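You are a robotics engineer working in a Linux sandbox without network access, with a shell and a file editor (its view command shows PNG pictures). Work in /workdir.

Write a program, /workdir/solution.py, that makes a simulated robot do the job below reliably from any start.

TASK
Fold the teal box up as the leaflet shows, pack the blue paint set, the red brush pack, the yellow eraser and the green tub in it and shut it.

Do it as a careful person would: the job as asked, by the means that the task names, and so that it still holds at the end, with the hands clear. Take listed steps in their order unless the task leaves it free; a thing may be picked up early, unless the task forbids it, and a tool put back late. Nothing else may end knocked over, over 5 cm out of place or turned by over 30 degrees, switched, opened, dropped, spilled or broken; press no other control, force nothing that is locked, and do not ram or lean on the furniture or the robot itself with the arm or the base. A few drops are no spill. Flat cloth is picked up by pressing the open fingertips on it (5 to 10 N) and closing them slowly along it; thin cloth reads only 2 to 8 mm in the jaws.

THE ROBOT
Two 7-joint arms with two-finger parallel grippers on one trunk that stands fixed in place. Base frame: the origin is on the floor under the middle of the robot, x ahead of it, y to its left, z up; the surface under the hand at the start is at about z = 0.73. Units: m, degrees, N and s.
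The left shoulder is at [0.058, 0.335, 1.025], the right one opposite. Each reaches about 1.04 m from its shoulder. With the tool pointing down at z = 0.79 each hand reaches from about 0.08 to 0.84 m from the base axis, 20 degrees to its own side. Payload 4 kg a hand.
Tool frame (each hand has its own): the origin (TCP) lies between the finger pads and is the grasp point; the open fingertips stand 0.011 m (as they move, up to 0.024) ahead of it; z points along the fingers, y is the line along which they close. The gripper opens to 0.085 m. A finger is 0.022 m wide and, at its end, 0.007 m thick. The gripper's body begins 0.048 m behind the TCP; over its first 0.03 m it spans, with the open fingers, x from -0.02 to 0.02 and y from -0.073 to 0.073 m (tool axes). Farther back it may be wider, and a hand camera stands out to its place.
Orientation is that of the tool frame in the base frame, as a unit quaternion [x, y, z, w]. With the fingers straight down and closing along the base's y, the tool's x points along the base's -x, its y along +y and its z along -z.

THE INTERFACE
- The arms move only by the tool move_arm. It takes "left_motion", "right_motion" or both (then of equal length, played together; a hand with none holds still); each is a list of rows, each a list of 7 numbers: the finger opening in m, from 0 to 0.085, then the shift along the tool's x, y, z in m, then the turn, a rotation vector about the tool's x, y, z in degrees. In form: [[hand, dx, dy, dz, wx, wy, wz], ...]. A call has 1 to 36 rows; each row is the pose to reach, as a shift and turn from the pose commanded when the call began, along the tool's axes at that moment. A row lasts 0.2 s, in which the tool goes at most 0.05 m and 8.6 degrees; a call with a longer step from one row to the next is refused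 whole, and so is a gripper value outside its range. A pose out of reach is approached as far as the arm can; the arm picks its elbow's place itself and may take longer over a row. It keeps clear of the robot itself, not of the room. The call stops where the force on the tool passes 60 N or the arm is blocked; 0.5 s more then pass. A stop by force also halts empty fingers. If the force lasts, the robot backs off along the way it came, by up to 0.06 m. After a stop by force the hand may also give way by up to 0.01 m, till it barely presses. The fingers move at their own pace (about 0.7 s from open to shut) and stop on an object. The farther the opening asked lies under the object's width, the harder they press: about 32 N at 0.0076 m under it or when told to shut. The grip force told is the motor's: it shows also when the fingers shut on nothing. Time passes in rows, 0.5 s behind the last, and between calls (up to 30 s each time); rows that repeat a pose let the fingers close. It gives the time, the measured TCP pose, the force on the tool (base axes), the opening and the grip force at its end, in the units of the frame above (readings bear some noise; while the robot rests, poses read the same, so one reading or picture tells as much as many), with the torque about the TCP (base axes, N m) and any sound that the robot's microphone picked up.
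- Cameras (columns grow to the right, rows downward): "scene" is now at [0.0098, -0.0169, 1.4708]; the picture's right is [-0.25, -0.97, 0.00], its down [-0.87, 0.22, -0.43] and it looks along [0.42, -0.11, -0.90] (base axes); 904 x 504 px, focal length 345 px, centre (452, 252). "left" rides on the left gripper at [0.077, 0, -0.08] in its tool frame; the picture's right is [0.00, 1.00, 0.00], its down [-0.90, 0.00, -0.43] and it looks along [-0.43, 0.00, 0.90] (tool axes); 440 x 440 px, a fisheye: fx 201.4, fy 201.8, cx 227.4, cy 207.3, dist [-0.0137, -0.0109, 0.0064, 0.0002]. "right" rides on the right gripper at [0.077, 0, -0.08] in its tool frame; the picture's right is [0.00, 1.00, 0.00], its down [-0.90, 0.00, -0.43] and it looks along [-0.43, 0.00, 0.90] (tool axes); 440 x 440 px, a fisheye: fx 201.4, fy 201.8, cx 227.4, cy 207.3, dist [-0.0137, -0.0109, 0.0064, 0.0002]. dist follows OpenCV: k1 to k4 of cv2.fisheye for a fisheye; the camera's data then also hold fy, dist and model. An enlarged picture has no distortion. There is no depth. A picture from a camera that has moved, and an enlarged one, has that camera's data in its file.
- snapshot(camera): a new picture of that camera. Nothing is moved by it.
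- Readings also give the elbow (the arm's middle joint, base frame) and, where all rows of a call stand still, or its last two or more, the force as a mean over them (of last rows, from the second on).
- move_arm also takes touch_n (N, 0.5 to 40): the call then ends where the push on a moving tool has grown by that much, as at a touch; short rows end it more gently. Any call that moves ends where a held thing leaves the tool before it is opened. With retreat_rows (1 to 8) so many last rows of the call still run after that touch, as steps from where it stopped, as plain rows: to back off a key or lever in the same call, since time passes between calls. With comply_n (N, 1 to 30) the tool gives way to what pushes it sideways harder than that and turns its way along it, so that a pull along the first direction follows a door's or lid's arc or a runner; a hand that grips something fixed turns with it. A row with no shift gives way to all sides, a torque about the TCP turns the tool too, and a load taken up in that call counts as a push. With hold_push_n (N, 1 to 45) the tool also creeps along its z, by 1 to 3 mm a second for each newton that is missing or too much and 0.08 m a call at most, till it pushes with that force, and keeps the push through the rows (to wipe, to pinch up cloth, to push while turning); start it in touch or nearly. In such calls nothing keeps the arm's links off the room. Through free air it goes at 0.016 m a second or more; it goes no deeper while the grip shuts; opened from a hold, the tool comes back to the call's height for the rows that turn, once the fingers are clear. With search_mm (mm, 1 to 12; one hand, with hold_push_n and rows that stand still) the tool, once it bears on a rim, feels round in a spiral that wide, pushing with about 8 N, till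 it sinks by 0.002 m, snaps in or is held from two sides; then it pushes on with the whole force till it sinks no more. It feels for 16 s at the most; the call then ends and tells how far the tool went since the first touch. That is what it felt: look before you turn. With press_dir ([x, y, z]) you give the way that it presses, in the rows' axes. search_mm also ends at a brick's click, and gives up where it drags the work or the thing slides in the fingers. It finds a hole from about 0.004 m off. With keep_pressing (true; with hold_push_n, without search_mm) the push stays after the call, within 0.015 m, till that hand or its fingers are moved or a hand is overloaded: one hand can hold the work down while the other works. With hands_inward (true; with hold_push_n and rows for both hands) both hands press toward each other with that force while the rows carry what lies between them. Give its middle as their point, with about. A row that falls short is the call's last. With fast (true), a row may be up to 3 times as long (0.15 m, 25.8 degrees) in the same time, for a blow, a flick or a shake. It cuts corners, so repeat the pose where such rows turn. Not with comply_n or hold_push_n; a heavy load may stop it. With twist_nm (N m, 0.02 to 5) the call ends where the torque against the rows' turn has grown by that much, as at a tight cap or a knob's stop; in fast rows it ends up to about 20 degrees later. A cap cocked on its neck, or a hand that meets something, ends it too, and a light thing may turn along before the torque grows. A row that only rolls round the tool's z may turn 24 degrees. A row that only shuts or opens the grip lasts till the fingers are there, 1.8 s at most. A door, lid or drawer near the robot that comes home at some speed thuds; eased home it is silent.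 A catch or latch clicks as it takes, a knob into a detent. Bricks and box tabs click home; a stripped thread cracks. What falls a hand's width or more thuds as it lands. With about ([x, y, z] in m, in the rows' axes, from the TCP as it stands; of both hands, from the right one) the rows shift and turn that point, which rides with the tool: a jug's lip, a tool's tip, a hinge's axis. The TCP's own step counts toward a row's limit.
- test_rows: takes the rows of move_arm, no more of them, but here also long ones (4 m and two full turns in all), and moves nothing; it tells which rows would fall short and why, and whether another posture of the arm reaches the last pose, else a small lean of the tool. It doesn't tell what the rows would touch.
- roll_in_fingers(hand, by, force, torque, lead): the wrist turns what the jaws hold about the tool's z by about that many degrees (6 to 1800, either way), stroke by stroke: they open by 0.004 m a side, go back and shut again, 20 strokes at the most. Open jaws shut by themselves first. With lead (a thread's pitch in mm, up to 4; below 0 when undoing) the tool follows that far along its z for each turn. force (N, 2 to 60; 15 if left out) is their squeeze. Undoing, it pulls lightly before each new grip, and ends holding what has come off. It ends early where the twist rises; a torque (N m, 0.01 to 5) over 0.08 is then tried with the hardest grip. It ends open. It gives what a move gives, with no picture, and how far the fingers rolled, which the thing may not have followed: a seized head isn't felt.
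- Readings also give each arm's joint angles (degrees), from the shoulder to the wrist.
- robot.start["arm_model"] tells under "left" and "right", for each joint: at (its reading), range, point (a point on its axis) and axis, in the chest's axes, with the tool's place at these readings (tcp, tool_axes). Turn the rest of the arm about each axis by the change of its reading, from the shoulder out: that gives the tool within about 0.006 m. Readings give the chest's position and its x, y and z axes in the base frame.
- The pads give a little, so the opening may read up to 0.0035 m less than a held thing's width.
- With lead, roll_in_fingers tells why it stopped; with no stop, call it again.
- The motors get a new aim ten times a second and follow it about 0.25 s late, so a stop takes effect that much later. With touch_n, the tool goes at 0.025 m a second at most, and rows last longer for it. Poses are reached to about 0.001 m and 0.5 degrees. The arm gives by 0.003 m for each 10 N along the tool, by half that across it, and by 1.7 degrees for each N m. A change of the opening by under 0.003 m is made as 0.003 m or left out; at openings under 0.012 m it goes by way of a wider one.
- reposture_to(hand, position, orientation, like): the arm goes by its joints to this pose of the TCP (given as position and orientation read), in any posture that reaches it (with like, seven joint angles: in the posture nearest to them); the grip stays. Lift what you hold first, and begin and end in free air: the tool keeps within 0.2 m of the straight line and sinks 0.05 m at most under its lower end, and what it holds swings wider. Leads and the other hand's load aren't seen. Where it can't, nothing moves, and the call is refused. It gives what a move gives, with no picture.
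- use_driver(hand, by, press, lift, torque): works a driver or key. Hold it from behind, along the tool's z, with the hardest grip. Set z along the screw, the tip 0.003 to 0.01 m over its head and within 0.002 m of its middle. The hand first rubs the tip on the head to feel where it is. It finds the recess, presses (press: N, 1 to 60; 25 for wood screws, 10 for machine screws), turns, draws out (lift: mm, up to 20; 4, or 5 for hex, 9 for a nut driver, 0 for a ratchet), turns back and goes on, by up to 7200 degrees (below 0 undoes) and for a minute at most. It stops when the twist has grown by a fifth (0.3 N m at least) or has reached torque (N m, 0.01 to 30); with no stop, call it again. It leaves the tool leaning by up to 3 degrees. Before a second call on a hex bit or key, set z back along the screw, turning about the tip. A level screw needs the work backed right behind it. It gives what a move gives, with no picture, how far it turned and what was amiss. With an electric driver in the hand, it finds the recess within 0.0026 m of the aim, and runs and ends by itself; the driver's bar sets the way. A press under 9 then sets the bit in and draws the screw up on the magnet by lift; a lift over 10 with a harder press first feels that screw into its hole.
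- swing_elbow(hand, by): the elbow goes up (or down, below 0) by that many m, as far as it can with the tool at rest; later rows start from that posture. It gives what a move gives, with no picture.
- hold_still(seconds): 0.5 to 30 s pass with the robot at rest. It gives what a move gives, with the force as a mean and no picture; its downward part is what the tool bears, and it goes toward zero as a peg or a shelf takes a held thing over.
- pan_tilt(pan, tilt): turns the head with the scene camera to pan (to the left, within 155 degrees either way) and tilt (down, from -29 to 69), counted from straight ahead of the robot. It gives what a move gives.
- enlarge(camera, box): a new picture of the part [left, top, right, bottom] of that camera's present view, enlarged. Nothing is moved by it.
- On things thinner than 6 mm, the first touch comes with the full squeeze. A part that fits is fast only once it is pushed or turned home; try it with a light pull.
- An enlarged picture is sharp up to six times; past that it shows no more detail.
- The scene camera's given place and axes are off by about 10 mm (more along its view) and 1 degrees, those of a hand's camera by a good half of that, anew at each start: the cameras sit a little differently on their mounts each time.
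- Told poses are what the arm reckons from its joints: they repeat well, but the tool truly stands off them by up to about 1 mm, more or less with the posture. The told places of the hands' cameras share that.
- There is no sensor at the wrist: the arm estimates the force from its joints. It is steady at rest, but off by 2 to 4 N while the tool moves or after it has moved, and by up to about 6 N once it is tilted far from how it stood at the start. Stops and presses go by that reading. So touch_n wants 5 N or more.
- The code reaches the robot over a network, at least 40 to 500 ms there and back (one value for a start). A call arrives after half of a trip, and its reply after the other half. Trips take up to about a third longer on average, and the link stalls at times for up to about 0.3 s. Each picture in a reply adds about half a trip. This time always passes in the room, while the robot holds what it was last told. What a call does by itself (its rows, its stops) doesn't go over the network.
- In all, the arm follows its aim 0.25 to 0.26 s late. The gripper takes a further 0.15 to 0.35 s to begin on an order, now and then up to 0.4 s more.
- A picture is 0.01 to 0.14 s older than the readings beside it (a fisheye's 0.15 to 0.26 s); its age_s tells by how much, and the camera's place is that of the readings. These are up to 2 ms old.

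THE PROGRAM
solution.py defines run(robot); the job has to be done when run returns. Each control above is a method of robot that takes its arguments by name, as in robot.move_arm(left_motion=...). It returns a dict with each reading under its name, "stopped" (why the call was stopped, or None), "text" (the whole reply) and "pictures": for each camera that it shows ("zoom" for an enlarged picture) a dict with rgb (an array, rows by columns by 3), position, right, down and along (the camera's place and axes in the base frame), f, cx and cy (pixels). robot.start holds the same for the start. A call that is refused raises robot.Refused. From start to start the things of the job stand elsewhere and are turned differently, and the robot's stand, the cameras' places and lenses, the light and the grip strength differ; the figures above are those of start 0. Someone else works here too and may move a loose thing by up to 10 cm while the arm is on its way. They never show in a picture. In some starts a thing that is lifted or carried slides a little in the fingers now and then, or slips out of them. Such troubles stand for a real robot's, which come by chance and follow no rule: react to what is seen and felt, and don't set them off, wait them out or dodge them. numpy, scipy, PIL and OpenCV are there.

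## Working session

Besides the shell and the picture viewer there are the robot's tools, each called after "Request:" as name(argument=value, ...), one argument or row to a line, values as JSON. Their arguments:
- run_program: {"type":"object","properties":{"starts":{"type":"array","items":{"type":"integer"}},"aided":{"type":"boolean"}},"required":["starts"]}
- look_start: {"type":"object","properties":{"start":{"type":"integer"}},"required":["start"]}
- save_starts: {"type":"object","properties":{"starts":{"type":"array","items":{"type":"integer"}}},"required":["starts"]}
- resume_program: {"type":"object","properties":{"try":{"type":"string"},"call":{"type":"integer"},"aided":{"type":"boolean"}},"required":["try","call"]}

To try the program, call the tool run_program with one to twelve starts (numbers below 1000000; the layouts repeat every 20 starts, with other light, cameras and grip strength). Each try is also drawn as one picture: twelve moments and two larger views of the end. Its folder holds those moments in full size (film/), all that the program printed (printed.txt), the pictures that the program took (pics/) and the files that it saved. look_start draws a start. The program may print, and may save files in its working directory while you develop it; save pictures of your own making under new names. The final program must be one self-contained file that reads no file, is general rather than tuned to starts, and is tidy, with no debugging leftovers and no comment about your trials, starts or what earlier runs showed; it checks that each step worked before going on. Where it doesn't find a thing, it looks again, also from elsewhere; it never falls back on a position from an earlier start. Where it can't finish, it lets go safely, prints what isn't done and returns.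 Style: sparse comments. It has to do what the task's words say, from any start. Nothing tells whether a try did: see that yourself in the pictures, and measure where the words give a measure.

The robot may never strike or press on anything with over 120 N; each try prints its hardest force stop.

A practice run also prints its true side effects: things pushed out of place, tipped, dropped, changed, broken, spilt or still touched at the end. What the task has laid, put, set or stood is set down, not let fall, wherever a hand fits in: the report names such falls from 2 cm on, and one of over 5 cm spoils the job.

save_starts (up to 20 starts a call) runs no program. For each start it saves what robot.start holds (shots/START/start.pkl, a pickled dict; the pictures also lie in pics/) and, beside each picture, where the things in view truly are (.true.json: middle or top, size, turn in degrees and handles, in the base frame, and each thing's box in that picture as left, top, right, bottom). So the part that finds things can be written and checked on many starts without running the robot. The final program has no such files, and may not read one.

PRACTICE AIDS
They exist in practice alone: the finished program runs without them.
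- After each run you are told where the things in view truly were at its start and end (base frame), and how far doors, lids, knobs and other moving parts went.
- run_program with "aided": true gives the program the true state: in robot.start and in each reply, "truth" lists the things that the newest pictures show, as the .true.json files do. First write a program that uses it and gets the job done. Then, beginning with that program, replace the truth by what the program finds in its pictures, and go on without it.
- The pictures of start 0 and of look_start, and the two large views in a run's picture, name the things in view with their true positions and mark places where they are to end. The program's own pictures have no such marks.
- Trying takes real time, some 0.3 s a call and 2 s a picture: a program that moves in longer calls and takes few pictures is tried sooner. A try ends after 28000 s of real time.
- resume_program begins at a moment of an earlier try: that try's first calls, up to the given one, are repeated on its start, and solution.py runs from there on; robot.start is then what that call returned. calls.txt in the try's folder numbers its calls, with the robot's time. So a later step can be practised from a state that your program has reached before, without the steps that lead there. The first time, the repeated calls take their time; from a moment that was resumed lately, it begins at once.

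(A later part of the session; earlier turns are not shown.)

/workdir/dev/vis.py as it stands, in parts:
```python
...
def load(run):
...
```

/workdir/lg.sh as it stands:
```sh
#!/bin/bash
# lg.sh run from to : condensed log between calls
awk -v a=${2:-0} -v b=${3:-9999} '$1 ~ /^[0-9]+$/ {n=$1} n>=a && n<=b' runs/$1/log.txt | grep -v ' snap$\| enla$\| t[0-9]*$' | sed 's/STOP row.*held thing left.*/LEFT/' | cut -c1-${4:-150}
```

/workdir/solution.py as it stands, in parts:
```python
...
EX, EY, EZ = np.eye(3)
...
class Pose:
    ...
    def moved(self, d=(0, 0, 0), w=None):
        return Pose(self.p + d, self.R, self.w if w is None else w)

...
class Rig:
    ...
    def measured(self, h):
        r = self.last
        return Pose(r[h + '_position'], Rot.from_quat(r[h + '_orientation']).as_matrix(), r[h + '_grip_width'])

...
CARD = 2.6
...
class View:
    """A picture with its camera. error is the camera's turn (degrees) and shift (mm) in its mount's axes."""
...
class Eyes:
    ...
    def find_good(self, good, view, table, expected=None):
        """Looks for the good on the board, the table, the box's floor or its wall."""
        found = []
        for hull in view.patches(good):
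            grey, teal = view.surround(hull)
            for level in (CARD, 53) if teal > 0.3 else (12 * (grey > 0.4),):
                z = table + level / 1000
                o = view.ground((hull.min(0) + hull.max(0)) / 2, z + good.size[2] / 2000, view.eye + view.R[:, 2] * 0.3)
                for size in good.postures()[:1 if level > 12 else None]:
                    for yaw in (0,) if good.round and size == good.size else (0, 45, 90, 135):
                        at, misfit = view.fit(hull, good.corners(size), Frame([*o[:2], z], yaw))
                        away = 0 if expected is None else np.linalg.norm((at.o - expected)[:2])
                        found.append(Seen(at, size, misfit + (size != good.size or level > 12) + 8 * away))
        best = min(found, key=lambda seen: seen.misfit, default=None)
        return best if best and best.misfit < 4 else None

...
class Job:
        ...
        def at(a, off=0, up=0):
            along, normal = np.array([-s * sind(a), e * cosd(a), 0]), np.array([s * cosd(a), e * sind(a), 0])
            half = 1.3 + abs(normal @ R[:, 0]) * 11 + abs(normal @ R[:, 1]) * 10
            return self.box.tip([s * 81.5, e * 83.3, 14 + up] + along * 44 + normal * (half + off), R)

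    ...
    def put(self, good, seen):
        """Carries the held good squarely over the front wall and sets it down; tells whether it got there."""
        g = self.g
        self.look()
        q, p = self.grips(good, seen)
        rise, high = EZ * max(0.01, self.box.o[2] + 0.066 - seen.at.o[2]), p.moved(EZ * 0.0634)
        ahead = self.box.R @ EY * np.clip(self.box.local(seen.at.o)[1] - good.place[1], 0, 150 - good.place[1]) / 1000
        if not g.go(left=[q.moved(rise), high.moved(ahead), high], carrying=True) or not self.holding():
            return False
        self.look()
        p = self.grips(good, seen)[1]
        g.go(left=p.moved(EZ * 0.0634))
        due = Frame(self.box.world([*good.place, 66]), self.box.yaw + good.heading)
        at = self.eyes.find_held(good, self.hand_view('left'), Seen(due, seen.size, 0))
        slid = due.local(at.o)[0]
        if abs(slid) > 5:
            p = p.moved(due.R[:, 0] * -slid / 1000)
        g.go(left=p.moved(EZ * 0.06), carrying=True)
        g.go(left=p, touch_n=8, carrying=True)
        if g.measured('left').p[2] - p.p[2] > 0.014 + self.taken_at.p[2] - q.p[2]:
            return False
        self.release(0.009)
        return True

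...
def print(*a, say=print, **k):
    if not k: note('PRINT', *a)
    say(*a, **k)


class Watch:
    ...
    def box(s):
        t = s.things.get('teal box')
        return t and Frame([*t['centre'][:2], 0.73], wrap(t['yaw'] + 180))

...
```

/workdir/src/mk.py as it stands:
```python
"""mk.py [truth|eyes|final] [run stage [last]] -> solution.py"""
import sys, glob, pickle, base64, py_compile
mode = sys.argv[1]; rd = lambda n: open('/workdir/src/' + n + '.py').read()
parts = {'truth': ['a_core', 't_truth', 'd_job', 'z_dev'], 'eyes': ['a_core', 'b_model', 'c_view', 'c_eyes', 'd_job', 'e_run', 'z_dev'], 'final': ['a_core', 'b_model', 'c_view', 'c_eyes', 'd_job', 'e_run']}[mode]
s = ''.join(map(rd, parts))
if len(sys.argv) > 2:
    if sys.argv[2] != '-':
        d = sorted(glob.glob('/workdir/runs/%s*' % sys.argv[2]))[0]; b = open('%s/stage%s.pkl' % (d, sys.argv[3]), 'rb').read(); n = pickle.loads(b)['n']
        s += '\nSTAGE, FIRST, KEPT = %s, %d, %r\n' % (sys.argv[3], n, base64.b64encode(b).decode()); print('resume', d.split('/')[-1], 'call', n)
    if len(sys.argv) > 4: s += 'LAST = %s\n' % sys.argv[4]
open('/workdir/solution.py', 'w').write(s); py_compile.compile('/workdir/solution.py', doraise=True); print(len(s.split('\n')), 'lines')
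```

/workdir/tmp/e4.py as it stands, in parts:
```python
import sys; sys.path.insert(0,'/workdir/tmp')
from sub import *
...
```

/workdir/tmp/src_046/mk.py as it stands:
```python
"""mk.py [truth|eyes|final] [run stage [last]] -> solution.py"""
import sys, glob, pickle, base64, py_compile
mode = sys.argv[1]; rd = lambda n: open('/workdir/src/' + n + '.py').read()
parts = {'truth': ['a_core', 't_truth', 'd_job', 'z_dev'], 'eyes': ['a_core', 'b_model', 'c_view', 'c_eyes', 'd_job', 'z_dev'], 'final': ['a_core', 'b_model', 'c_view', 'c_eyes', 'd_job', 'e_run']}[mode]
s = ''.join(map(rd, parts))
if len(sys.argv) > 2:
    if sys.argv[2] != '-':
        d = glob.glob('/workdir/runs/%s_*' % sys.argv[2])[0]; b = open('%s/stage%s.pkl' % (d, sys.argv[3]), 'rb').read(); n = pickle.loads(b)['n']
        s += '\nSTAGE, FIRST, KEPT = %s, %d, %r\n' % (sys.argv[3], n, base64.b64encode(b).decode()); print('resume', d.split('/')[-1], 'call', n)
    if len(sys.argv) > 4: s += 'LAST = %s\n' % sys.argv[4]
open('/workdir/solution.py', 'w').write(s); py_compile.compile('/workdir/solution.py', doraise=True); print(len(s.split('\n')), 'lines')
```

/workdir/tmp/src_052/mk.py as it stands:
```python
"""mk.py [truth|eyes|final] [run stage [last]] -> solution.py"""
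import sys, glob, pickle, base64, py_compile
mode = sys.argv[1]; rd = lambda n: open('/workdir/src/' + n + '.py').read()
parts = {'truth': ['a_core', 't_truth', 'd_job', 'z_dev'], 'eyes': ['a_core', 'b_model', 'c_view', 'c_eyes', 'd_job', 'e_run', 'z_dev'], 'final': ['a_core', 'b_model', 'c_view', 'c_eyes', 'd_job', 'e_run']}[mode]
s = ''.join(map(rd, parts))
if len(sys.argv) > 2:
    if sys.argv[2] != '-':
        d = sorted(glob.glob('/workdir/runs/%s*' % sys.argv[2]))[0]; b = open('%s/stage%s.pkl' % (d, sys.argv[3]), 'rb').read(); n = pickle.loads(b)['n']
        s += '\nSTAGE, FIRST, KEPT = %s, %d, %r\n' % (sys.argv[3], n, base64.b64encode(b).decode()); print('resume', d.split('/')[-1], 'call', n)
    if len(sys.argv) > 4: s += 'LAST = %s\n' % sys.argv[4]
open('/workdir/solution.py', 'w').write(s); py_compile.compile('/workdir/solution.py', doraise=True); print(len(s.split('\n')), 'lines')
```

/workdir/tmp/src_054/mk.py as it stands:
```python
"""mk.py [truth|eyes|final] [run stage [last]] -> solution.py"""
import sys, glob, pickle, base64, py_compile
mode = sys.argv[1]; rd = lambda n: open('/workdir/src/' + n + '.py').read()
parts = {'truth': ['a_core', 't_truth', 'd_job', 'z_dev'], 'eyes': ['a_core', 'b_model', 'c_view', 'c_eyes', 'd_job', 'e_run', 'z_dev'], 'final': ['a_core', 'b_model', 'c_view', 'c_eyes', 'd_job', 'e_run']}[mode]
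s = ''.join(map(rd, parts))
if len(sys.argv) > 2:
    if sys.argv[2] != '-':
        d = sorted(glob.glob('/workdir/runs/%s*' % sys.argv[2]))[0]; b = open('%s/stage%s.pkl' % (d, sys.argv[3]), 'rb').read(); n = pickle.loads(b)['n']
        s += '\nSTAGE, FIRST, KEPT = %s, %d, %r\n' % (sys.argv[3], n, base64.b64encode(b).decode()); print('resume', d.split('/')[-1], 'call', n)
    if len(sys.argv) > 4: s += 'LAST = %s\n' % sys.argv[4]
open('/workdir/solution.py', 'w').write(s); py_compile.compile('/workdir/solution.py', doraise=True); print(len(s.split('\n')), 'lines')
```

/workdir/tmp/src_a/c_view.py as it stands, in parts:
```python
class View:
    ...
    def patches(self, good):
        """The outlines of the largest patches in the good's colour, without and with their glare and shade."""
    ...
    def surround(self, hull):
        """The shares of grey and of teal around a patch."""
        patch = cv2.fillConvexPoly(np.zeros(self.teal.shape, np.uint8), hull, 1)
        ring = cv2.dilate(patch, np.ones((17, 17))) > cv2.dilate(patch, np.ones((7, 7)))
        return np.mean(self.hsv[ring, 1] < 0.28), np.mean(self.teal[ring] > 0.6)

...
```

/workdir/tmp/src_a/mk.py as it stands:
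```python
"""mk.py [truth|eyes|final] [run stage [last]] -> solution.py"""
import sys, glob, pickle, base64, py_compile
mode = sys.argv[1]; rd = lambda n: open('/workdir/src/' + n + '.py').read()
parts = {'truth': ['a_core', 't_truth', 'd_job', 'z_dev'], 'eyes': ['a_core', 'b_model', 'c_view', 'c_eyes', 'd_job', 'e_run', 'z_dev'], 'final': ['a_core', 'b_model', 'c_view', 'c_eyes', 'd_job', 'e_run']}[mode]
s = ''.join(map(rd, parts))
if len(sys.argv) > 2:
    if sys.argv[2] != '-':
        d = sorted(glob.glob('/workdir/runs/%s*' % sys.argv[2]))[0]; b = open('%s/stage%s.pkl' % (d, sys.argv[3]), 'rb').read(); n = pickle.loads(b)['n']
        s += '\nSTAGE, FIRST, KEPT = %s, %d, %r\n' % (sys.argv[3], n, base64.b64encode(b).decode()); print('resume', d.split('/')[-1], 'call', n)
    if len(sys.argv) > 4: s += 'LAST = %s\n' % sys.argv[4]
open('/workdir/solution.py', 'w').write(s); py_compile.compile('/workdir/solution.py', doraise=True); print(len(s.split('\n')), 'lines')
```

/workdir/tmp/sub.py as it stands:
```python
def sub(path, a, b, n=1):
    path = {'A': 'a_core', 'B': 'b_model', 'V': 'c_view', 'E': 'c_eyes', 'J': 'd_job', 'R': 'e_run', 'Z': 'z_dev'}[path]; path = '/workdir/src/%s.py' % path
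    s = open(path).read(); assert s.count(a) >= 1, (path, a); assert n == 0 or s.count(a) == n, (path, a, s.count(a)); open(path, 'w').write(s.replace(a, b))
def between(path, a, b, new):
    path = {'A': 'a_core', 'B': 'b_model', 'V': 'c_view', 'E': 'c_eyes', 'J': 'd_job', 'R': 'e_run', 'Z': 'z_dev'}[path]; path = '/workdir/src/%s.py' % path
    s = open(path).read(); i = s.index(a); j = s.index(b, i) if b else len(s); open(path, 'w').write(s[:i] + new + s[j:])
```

```bash
cd /workdir; ./lg.sh 076_start37 0 9999 140 | grep -v 'swing:\|stand_by\|set_elbow\|shut:\|release\|lead:\|pick:1312\|ease_side\|z12 err' | head -130; cat runs/076_start37/printed.txt
```

```text
249 :0 t616 T93 F90 I86 S+ 90 S- 90 P67 EB+ 92 EB- 91 W+ 88 W- 86
250 restore:1585 snap box(-2,-0 y-0 t0)
== stage 7 pack (after call 250)
251 locate:1228 enla EF- 90
255 pick:1313 t630 L4(81,535,59.6) w43.5
256 pick:1314 t632 L4(80,535,20.0) w43.5
257 pick:1316 t633 L6(81,535,18.2) w25.5 g10
    DROP brush (0, -157, 0)
259 put:1330 t637 L-2(-17,298,64.4) e(-0,0,-2) w25.5 g10 box(-1,-1 y-0 t0)
260 put:1330 t639 L-2(-17,298,66.2) e(-0,-0,-2) w42.2
261 put:1330 t640 L-2(-17,298,64.3) e(-0,-0,-2) w22.1
    lies [-22. 300.   9.] tilt 0 yaw -23.0
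271 pick:1313 t653 L2(-19,297,60.2) w43.9
272 pick:1314 t655 L0(-19,298,20.0) w43.9
273 pick:1316 t657 L0(-19,298,18.4) w25.5 g12
    DROP brush 60
275 put:1330 t661 L-6(-1,59,72.4) w25.5 g12 box(1,-19 y1 t0)
276 put:1330 t663 L-6(-0,60,72.7) w42.2
277 put:1330 t664 L-6(-0,60,70.8) w22.1
    lies [-4. 28. 12.] tilt 180 yaw -1.0
    good m1.8 red brush pack [ 4. 27.] z3 err [ 7. -0.] y1 foot3
    good m0.6 red brush pack [-4. 24.] z3 err [ 0. -3.] y0 foot3
    good blue paint set None 
284 pick:1313 t674 L12(-3,25,49.0) w32.6
285 pick:1314 t676 L10(-3,23,15.6) e(1,-1,6) F(2,1,10) w33.3
286 pick:1316 t677 L10(-4,24,15.4) w25.5 g11
    saw MOVED to 0.464 -0.218 1
289 put:1330 t682 L14(1,-56,73.6) w25.5 g11 box(-1,-1 y-0 t0)
291 put:1334 t684 L14(1,-56,73.4) w25.5 g11
292 put:1336 snap EF+ 90
    held red brush pack [  4. -60.] z66 err [ 3. -4.] y1 foot62
293 put:1340 t685 L14(1,-56,69.8) w25.5 g11
294 put:1341 t688 L14(1,-57,14.6) e(1,0,6) F(0,3,6) w25.5 g11
    good m0.5 red brush pack [  2. -59.] z3 err [ 1. -3.] y1 foot3
302 pick:1313 t703 L4(55,469,63.0) w70.0
303 pick:1314 t705 L4(55,470,22.6) w70.0
304 pick:1316 t707 L4(56,468,18.6) w52.0 g17
    DROP paint 47
306 put:1330 t712 L-18(0,48,73.5) w52.0 g18
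307 put:1330 t714 L-18(-1,47,77.7) w68.3
308 put:1330 t716 L-18(0,47,73.3) w48.3
    lies [-2. 47. 13.] tilt 0 yaw 1.0
    good m2.7 blue paint set [ 1. 49.] z3 err [3. 2.] y-1 foot3
    good m0.4 blue paint set [-0. 45.] z3 err [ 1. -2.] y1 foot3
316 clear_wall:1280 t731 L2(-24,457,287.6) e(-1,-1,2) w0.0 g24
325 clear_wall:1287 t760 R22(0,-97,70.0) w0.0 g21 T91
326 clear_wall:1288 t764 R22(0,-86,70.3) w0.0 g20
327 clear_wall:1289 t768 R24(-7,-313,299.6) w40.1
    good blue paint set None 
    good m1.2 blue paint set [ -1. -21.] z3 err [ 3. -1.] y2 foot3
    good m0.5 blue paint set [ -2. -23.] z3 err [ 2. -3.] y1 foot3
    good green tub None 
334 pick:1313 t778 L8(-2,-22,50.4) w58.8
335 pick:1314 t780 L8(-1,-24,24.0) e(1,-0,13) w58.8 STOP row 2 left: force on tool changed by as much
336 pick:1316 t782 L8(-3,-23,24.0) w52.0 g18
338 put:1330 t785 L8(-1,-3,71.7) w52.0 g17
340 put:1334 t787 L8(-1,-3,71.8) w52.0 g17
    held (unseen) blue paint set [ 0. -3.] z66 err [ 3. -1.] y0 foot50
342 put:1340 t788 L8(-0,-2,67.8) w52.0 g17
343 put:1341 t791 L8(-1,-3,23.9) e(-1,-1,15) w52.0 g17 STOP row 2 left: force on tool changed by as much
    good m0.6 blue paint set [-1. -6.] z3 err [ 1. -4.] y0 foot3
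351 pick:1313 t808 L4(-24,399,61.8) w62.6
352 pick:1314 t810 L4(-25,399,22.0) w62.6
353 pick:1316 t812 L4(-24,399,18.8) w43.2 g8
355 put:1330 t816 L-2(-30,47,72.2) e(-2,-0,-0) w43.2 g8
357 put:1334 t818 L-2(-30,47,72.7) e(-2,0,0) w43.2 g8
    held (unseen) yellow eraser [-28.  47.] z66 err [ 2. -2.] y0 foot66
359 put:1340 t819 L-2(-30,47,68.9) e(-2,-0,-0) w43.2 g8
360 put:1341 t822 L0(-30,47,9.6) e(-2,-0,1) F(0,2,5) w43.2 g8
    good m0.4 yellow eraser [-32.  47.] z3 err [-1. -1.] y1 foot3
369 pick:1313 t842 L2(53,365,69.9) w53.7
370 pick:1314 t844 L2(52,365,29.6) w53.7
371 pick:1316 t846 L2(52,365,27.2) w36.0 g17
    DROP tub 61
373 put:1330 t850 L4(28,61,79.0) e(-1,-0,-2) w36.0 g18
374 put:1330 t852 L4(28,61,81.9) e(-1,-0,-2) w52.0
375 put:1330 t853 L4(28,61,79.1) e(-1,-0,-2) w32.0
    lies [29. 53. 21.] tilt 0 yaw -23.0
    good m0.8 green tub [30. 54.] z3 err [1. 1.] y21 foot3
    good m0.8 green tub [26. 52.] z3 err [-2. -1.] y21 foot3
383 pick:1313 t868 L12(27,52,58.3) w42.8
384 pick:1314 t870 L12(27,52,18.6) w42.8
385 pick:1316 t872 L12(27,52,18.2) w36.0 g18
387 put:1330 t875 L12(30,47,81.0) w36.0 g17
389 put:1334 t877 L12(30,47,81.1) w36.0 g18
    held (unseen) green tub [29. 47.] z66 err [ 1. -2.] y-70 foot59
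391 put:1340 t878 L12(29,47,77.8) w36.0 g17
392 put:1341 t881 L12(30,47,25.0) e(1,-0,7) w36.0 g17 STOP row 2 left: force on tool changed by as much
    good m0.8 green tub [28. 49.] z3 err [-1.  1.] y20 foot3
== stage 8 shut (after call 396)
    saw B 11/11 L 15/16 P 67/67 W- 87/86 W+ 88/88
    saw S- 90/89 S+ 90/89
    saw B 88/88 L 93/93
415 :0 t944 box(-0,-1 y-1 t0)
END 0.5 B 88.5 L 93.1 P 86.8 W- 87.9 W+ 87.7 S- 89.4 S+ 89.4 lid z 50.0
END 30 B 88.5 L 93.1 P 86.8 W- 87.9 W+ 87.7 S- 89.4 S+ 89.4 lid z 50.0
```

```bash
cd /workdir; ./lg.sh 076_start37 261 272 140 | grep brush; cat > tmp/t42.py <<'E'
import sys,glob,pickle,os,numpy as np,time
sys.path.insert(0,'/workdir')
import solution as S
from PIL import Image
from scipy.spatial.transform import Rotation as Rot
from multiprocessing import Pool
def one(d):
    out=[]
    idx=pickle.load(open(d+'/index.pkl','rb')); k=pickle.load(open(d+'/stage7.pkl','rb')); z=k['box'][1][2]
    fs=sorted(glob.glob(d+'/pics/*left.png')); es=[e for e in idx if e['name']=='left']
    for f,e in zip(fs[::-1],es[::-1]):
        if 'inspect' not in e['where']: continue
        R=Rot.from_quat(e['last']['left_orientation']).as_matrix(); p=np.array(e['last']['left_position'])
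        v=S.View(dict(e['cam'],rgb=np.array(Image.open(f).convert('RGB'))),np.array(k['error']['left']),R)
        g=min((g for g in S.GOODS if g.name in e['things']),key=lambda g:np.linalg.norm(np.array(e['things'][g.name]['centre'][:2])-p[:2])); t=e['things'][g.name]
        if g.name not in e['fresh']: continue
        t0=time.process_time(); s=S.Eyes(None).find_good(g,v,z,p)
        out.append((os.path.basename(d),os.path.basename(f),g.name,t['foot_top_z'][0]*1000-730,t['tilt'],s and (s.at.o[2]-z)*1000,s and s.misfit,s and s.size==g.size,s and np.linalg.norm(s.at.o[:2]-t['centre'][:2])*1000,time.process_time()-t0))
    return out
ds=[d for d in sorted(glob.glob('/workdir/runs/0[5-7]*')) if os.path.exists(d+'/index.pkl') and os.path.exists(d+'/stage7.pkl') and int(os.path.basename(d)[:3])>=58]
with Pool(4) as P: R=sum(P.map(one,ds),[])
bad=[r for r in R if r[5] is None or abs(r[5]-r[3])>5 or (not r[7] and r[4] in (0,180)) or r[8]>8]
for r in bad: print(*[round(x,1) if isinstance(x,float) else x for x in r])
print(len(R),len(bad),'cpu',np.mean([r[9] for r in R]))
E
python3 src/mk.py eyes; OMP_NUM_THREADS=1 python3 tmp/t42.py
cat > tmp/e5.py <<'E'
import sys; sys.path.insert(0,'/workdir/tmp')
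from sub import *
sub('E','''            for level in (CARD, 53) if teal > 0.3 else (12 * (grey > 0.4),):
''','''            levels = (CARD, 53) if teal > 0.3 else (12, 0) if grey > 0.4 else (0, 12)
            for level in levels:
''')
sub('E',"misfit + (size != good.size or level > 12) + 8 * away","misfit + (size != good.size) + (level != levels[0]) + 8 * away")
sub('J','''        rise, high = EZ * max(0.01, self.box.o[2] + 0.066 - seen.at.o[2]), p.moved(EZ * 0.0634)
''','''        hang = self.taken_at.p[2] - q.p[2]
        rise, high = EZ * (max(0.01, self.box.o[2] + 0.066 - seen.at.o[2]) + hang), p.moved(EZ * (0.0634 + hang))
''')
sub('J',"if g.measured('left').p[2] - p.p[2] > 0.014 + self.taken_at.p[2] - q.p[2]:","if g.measured('left').p[2] > p.p[2] + hang + 0.014:")
E
python3 tmp/e5.py; python3 src/mk.py eyes; OMP_NUM_THREADS=1 python3 tmp/t42.py
```

```text
    good m0.5 red brush pack [-29. 301.] z12 err [-7.  1.] y0 foot0
    good m1.1 red brush pack [-19. 297.] z12 err [ 2. -3.] y1 foot0
    good m1.2 red brush pack [-19. 297.] z12 err [ 3. -3.] y1 foot0
1646 lines
058_start2 383_left.png green tub -3.0 90 0.0 3.8 True 10.7 0.5
058_start2 381_left.png green tub -3.0 90 2.6 1.5 True 2.3 0.5
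058_start2 379_left.png green tub -3.0 90 0.0 3.8 True 9.8 0.5
059_start25 393_left.png yellow eraser 3.0 0 None None None None 0.0
059_start25 386_left.png yellow eraser 3.0 0 None None None None 0.0
059_start25 380_left.png yellow eraser 3.0 0 None None None None 0.0
059_start25 374_left.png yellow eraser 3.0 0 None None None None 0.0
059_start25 368_left.png yellow eraser 3.0 0 None None None None 0.0
059_start25 362_left.png yellow eraser 3.0 0 None None None None 0.0
059_start25 355_left.png yellow eraser 3.0 0 None None None None 0.0
059_start25 349_left.png yellow eraser 3.0 0 None None None None 0.0
059_start31 599_left.png yellow eraser 3.0 0 None None None None 0.0
059_start31 588_left.png yellow eraser 3.0 0 None None None None 0.0
068_start22 358_left.png green tub -7.0 90 0.0 1.6 False 3.6 0.1
074_start37 331_left.png red brush pack 33.0 0 12.0 3.3 True 2.5 0.1
076_start37 317_left.png red brush pack 0.0 0 12.0 1.2 True 4.3 0.1
076_start37 315_left.png red brush pack 0.0 0 12.0 1.1 True 3.8 0.1
216 17 cpu 0.14121617324537036
1648 lines
058_start2 383_left.png green tub -3.0 90 0.0 3.8 True 10.7 0.7
058_start2 381_left.png green tub -3.0 90 2.6 1.5 True 2.3 0.6
058_start2 379_left.png green tub -3.0 90 0.0 3.8 True 9.8 0.6
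059_start25 393_left.png yellow eraser 3.0 0 None None None None 0.0
059_start25 386_left.png yellow eraser 3.0 0 None None None None 0.0
059_start25 380_left.png yellow eraser 3.0 0 None None None None 0.0
059_start25 374_left.png yellow eraser 3.0 0 None None None None 0.0
059_start25 368_left.png yellow eraser 3.0 0 None None None None 0.0
059_start25 362_left.png yellow eraser 3.0 0 None None None None 0.0
059_start25 355_left.png yellow eraser 3.0 0 None None None None 0.0
059_start25 349_left.png yellow eraser 3.0 0 None None None None 0.0
059_start31 599_left.png yellow eraser 3.0 0 None None None None 0.0
059_start31 588_left.png yellow eraser 3.0 0 None None None None 0.0
068_start22 358_left.png green tub -7.0 90 0.0 1.6 False 3.6 0.2
074_start37 331_left.png red brush pack 33.0 0 12.0 3.3 True 2.5 0.3
076_start37 317_left.png red brush pack 0.0 0 12.0 1.2 True 4.3 0.3
076_start37 315_left.png red brush pack 0.0 0 12.0 1.1 True 3.8 0.3
216 17 cpu 0.25688229020833336
```

```bash
cd /workdir; cat > tmp/e6.py <<'E'
import sys; sys.path.insert(0,'/workdir/tmp')
from sub import *
sub('E','''            levels = (CARD, 53) if teal > 0.3 else (12, 0) if grey > 0.4 else (0, 12)
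            for level in levels:
''','''            doubts = {CARD: 0, 53: 1} if teal > 0.3 else {0: 3 * max(0, grey - 0.55), 12: 3 * max(0, 0.55 - grey)}
            for level, doubt in doubts.items():
''')
sub('E',"(level != levels[0])","doubt")
E
python3 tmp/e6.py; python3 src/mk.py eyes; OMP_NUM_THREADS=1 python3 tmp/t42.py | grep -v eraser.3.0.0.None
cat > tmp/t43.py <<'E'
import re
s=open('/workdir/tmp/t42.py').read()
s=s.replace("        t0=time","        hs=list(v.patches(g)); gr=v.surround(hs[0])[0] if hs else -1\n        t0=time").replace("time.process_time()-t0))","gr))")
s=s[:s.index('bad=')]+"for lo,hi in ((-9,1),(11,13)):\n    print(lo,sorted((round(r[9],2),r[2][:3]) for r in R if lo<r[3]<hi)[:14])\n"
exec(s)
E
OMP_NUM_THREADS=1 python3 tmp/t43.py
```

```text
1648 lines
058_start2 383_left.png green tub -3.0 90 0.0 3.8 True 10.7 0.7
058_start2 381_left.png green tub -3.0 90 2.6 1.5 True 2.3 0.6
058_start2 379_left.png green tub -3.0 90 0.0 3.8 True 9.8 0.6
068_start22 358_left.png green tub -7.0 90 0.0 1.6 False 3.6 0.2
074_start37 331_left.png red brush pack 33.0 0 12.0 3.6 True 2.5 0.3
216 15 cpu 0.25003365488425927
-9 [(np.float64(0.0), 'gre'), (np.float64(0.0), 'gre'), (np.float64(0.0), 'gre'), (np.float64(0.0), 'gre'), (np.float64(0.0), 'gre'), (np.float64(0.0), 'gre'), (np.float64(0.0), 'gre'), (np.float64(0.0), 'red'), (np.float64(0.0), 'red'), (np.float64(0.01), 'gre'), (np.float64(0.08), 'blu'), (np.float64(0.18), 'blu'), (np.float64(0.23), 'gre'), (np.float64(0.23), 'gre')]
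11 [(np.float64(0.51), 'red'), (np.float64(0.52), 'red'), (np.float64(0.56), 'blu'), (np.float64(0.66), 'gre'), (np.float64(0.66), 'gre'), (np.float64(0.66), 'gre'), (np.float64(0.66), 'gre'), (np.float64(0.67), 'gre'), (np.float64(0.67), 'gre'), (np.float64(0.67), 'gre'), (np.float64(0.67), 'gre'), (np.float64(0.68), 'gre'), (np.float64(0.71), 'gre'), (np.float64(0.72), 'gre')]
```

```bash
cd /workdir; python3 src/mk.py eyes >/dev/null; timeout 500 python3 dev/dry.py 1 2>&1 | tail -3; python3 src/mk.py final; cp solution.py tmp/final_b.py; diff tmp/final_a.py solution.py | grep '^>' | cut -c3-; awk 'length>130' solution.py | wc -l; python3 -m pyflakes solution.py 2>&1 | head
```

```text
dry 1 269 calls, 750 s
1472 lines
        'flap': ('lid', mirrored([(-72.4, -300.7), (-60.4, -343.7)])),
        # The white label on the lid's outer face has the teal round it, so its outline runs the other way.
        'label': ('lid', mirrored([(70, -145.3), (70, -290)]))}
        if name != 'label' or face @ R[:, 2] < 0:
            parts.append((points + face * CARD / 2, tangents, panel.tangents[:, [1, 0, 2]] * [1, -1, 0] @ R.T))
    """A good as it lies: the middle of its foot, its size that way up, and points of other goods in its frame."""
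        self.at, self.size, self.misfit, self.others = at, size, misfit, np.zeros((0, 3))

    def taken(self, x, dx, dy):
        """The points of other goods within dx mm of x along this one, and within dy mm of its middle line."""
        return self.others[(abs(self.others[:, 0] - x) < dx) & (abs(self.others[:, 1]) < dy)]
            doubts = {CARD: 0, 53: 1} if teal > 0.3 else {0: 3 * max(0, grey - 0.55), 12: 3 * max(0, 0.55 - grey)}
            for level, doubt in doubts.items():
                        found.append(Seen(at, size, misfit + (size != good.size) + doubt + 8 * away))
    def find_others(self, goods, view, table):
        """Points all over those of the goods that are in view."""
        points = [np.zeros((0, 3))]
        for good in goods:
            seen = self.find_good(good, view, table)
            if seen:
                corners = seen.at.world(good.corners(seen.size))
                points.append(np.linspace(corners[:, None], corners, 30).reshape(-1, 3))
        return np.vstack(points)

            view = self.hand_view('left')
            before, seen = seen, self.eyes.find_good(good, view, self.box.o[2], q.p)
            seen.others = seen.at.local(self.eyes.find_others(self.unpacked[1:], view, self.box.o[2]))
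    def make_room(self, good, seen):
        """Pushes a good along its length till the fingers fit in beside it; tells whether that was needed."""
        end, side, top = seen.size[0] / 2, seen.size[1] / 2, seen.size[2]
        blocking, beneath = seen.taken(0, 13, side + 19), seen.taken(0, end - 8, side - 8)
        if len(beneath) or not len(blocking):
            return False
        R, off = seen.at.R.T @ self.grips(good, seen)[0].R, -4 * np.sign(blocking[:, 1].mean())
        behind = lambda shift, x, z: seen.at.tip([x - np.sign(shift) * (end + 11), off, z], R)

        def cost(shift):
            return (abs(shift) + 200 * bool(len(seen.taken(shift, 16, side + 19)))
                    + 100 * bool(len(seen.taken(-np.sign(shift) * (end + 18), 16, 9)))
                    + sum(strain('left', behind(shift, x, 60)) for x in (0, shift + np.sign(shift) * (end + 11))))

        shift = min(range(-89, 90, 2), key=cost)
        start = -8 * np.sign(shift)
        self.g.go(left=[behind(shift, start, 90), behind(shift, start, 45)])
        if self.g.go(left=behind(shift, start, top - 9), touch_n=10):
            self.g.go(left=[behind(shift, shift, top - 9), behind(shift, shift + start, top - 9)], step=0.008)
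        return True

    def clear_wall(self, outside):
        g = self.g
        g.go(left=[g.cmd['left'].moved(EZ * 0.05), ASIDE['left']])
        tilts = [0] if outside else [48 - abs(a) for a in range(-48, 49, 6)]
        self.lead('right', [on_wall(self.box, y) for y in (-20, 38)] + [on_wall(self.box, 0, a) for a in tilts])
        if not outside:
            # What has slid to the back is pushed forward again, through the gap between the ears.
            rest, at = g.cmd['right'], lambda y, z: self.box.tip([0, y, z], stance(0))
            g.go(right=[at(-97, 190), at(-97, 70)])
            g.go(right=[at(-97, 12), at(-82, 12), at(-86, 12), at(-86, 70)], step=0.01)
            g.go(right=[at(-86, 190), rest])
        """Where a finger comes down on something, such as the board's edge, the good is taken at that height."""
        tight = self.box.near(seen.at, 170) or len(seen.taken(0, 20, seen.size[1] / 2 + 30))
        wide = q.w + (0.011 if tight else 0.023)
        g.go(left=[q.moved(EZ * 0.06, wide), q.moved(EZ * 0.04, wide)], step=0.015)
        if not g.go(left=q.moved(w=wide), touch_n=10) or g.lag('left')[2] > 3:
            q = q.moved(EZ * (g.measured('left').p[2] - q.p[2]))
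        g.go(left=q)
        if self.holding() and g.measured('left').w < q.w + 0.009:
            self.taken_at = q
            return True
        hang = self.taken_at.p[2] - q.p[2]
        rise, high = EZ * (max(0.01, self.box.o[2] + 0.066 - seen.at.o[2]) + hang), p.moved(EZ * (0.0634 + hang))
        if g.measured('left').p[2] > p.p[2] + hang + 0.014:
        return abs(x) < max(12, good.size[0] / 4) and -42 < y < 10 and z < 8 and askew < 12
                self.clear_wall(outside=seen and not cleared and self.box.local(seen.at.o)[1] > 100)
                cleared, fell = cleared + 1, True
            elif seen and not self.make_room(good, seen) and self.pick(good, seen):
        if self.fold['back'] < 80 or self.fold['back'] + self.fold['lid'] < 179:
0
python3.13: No module named pyflakes
```

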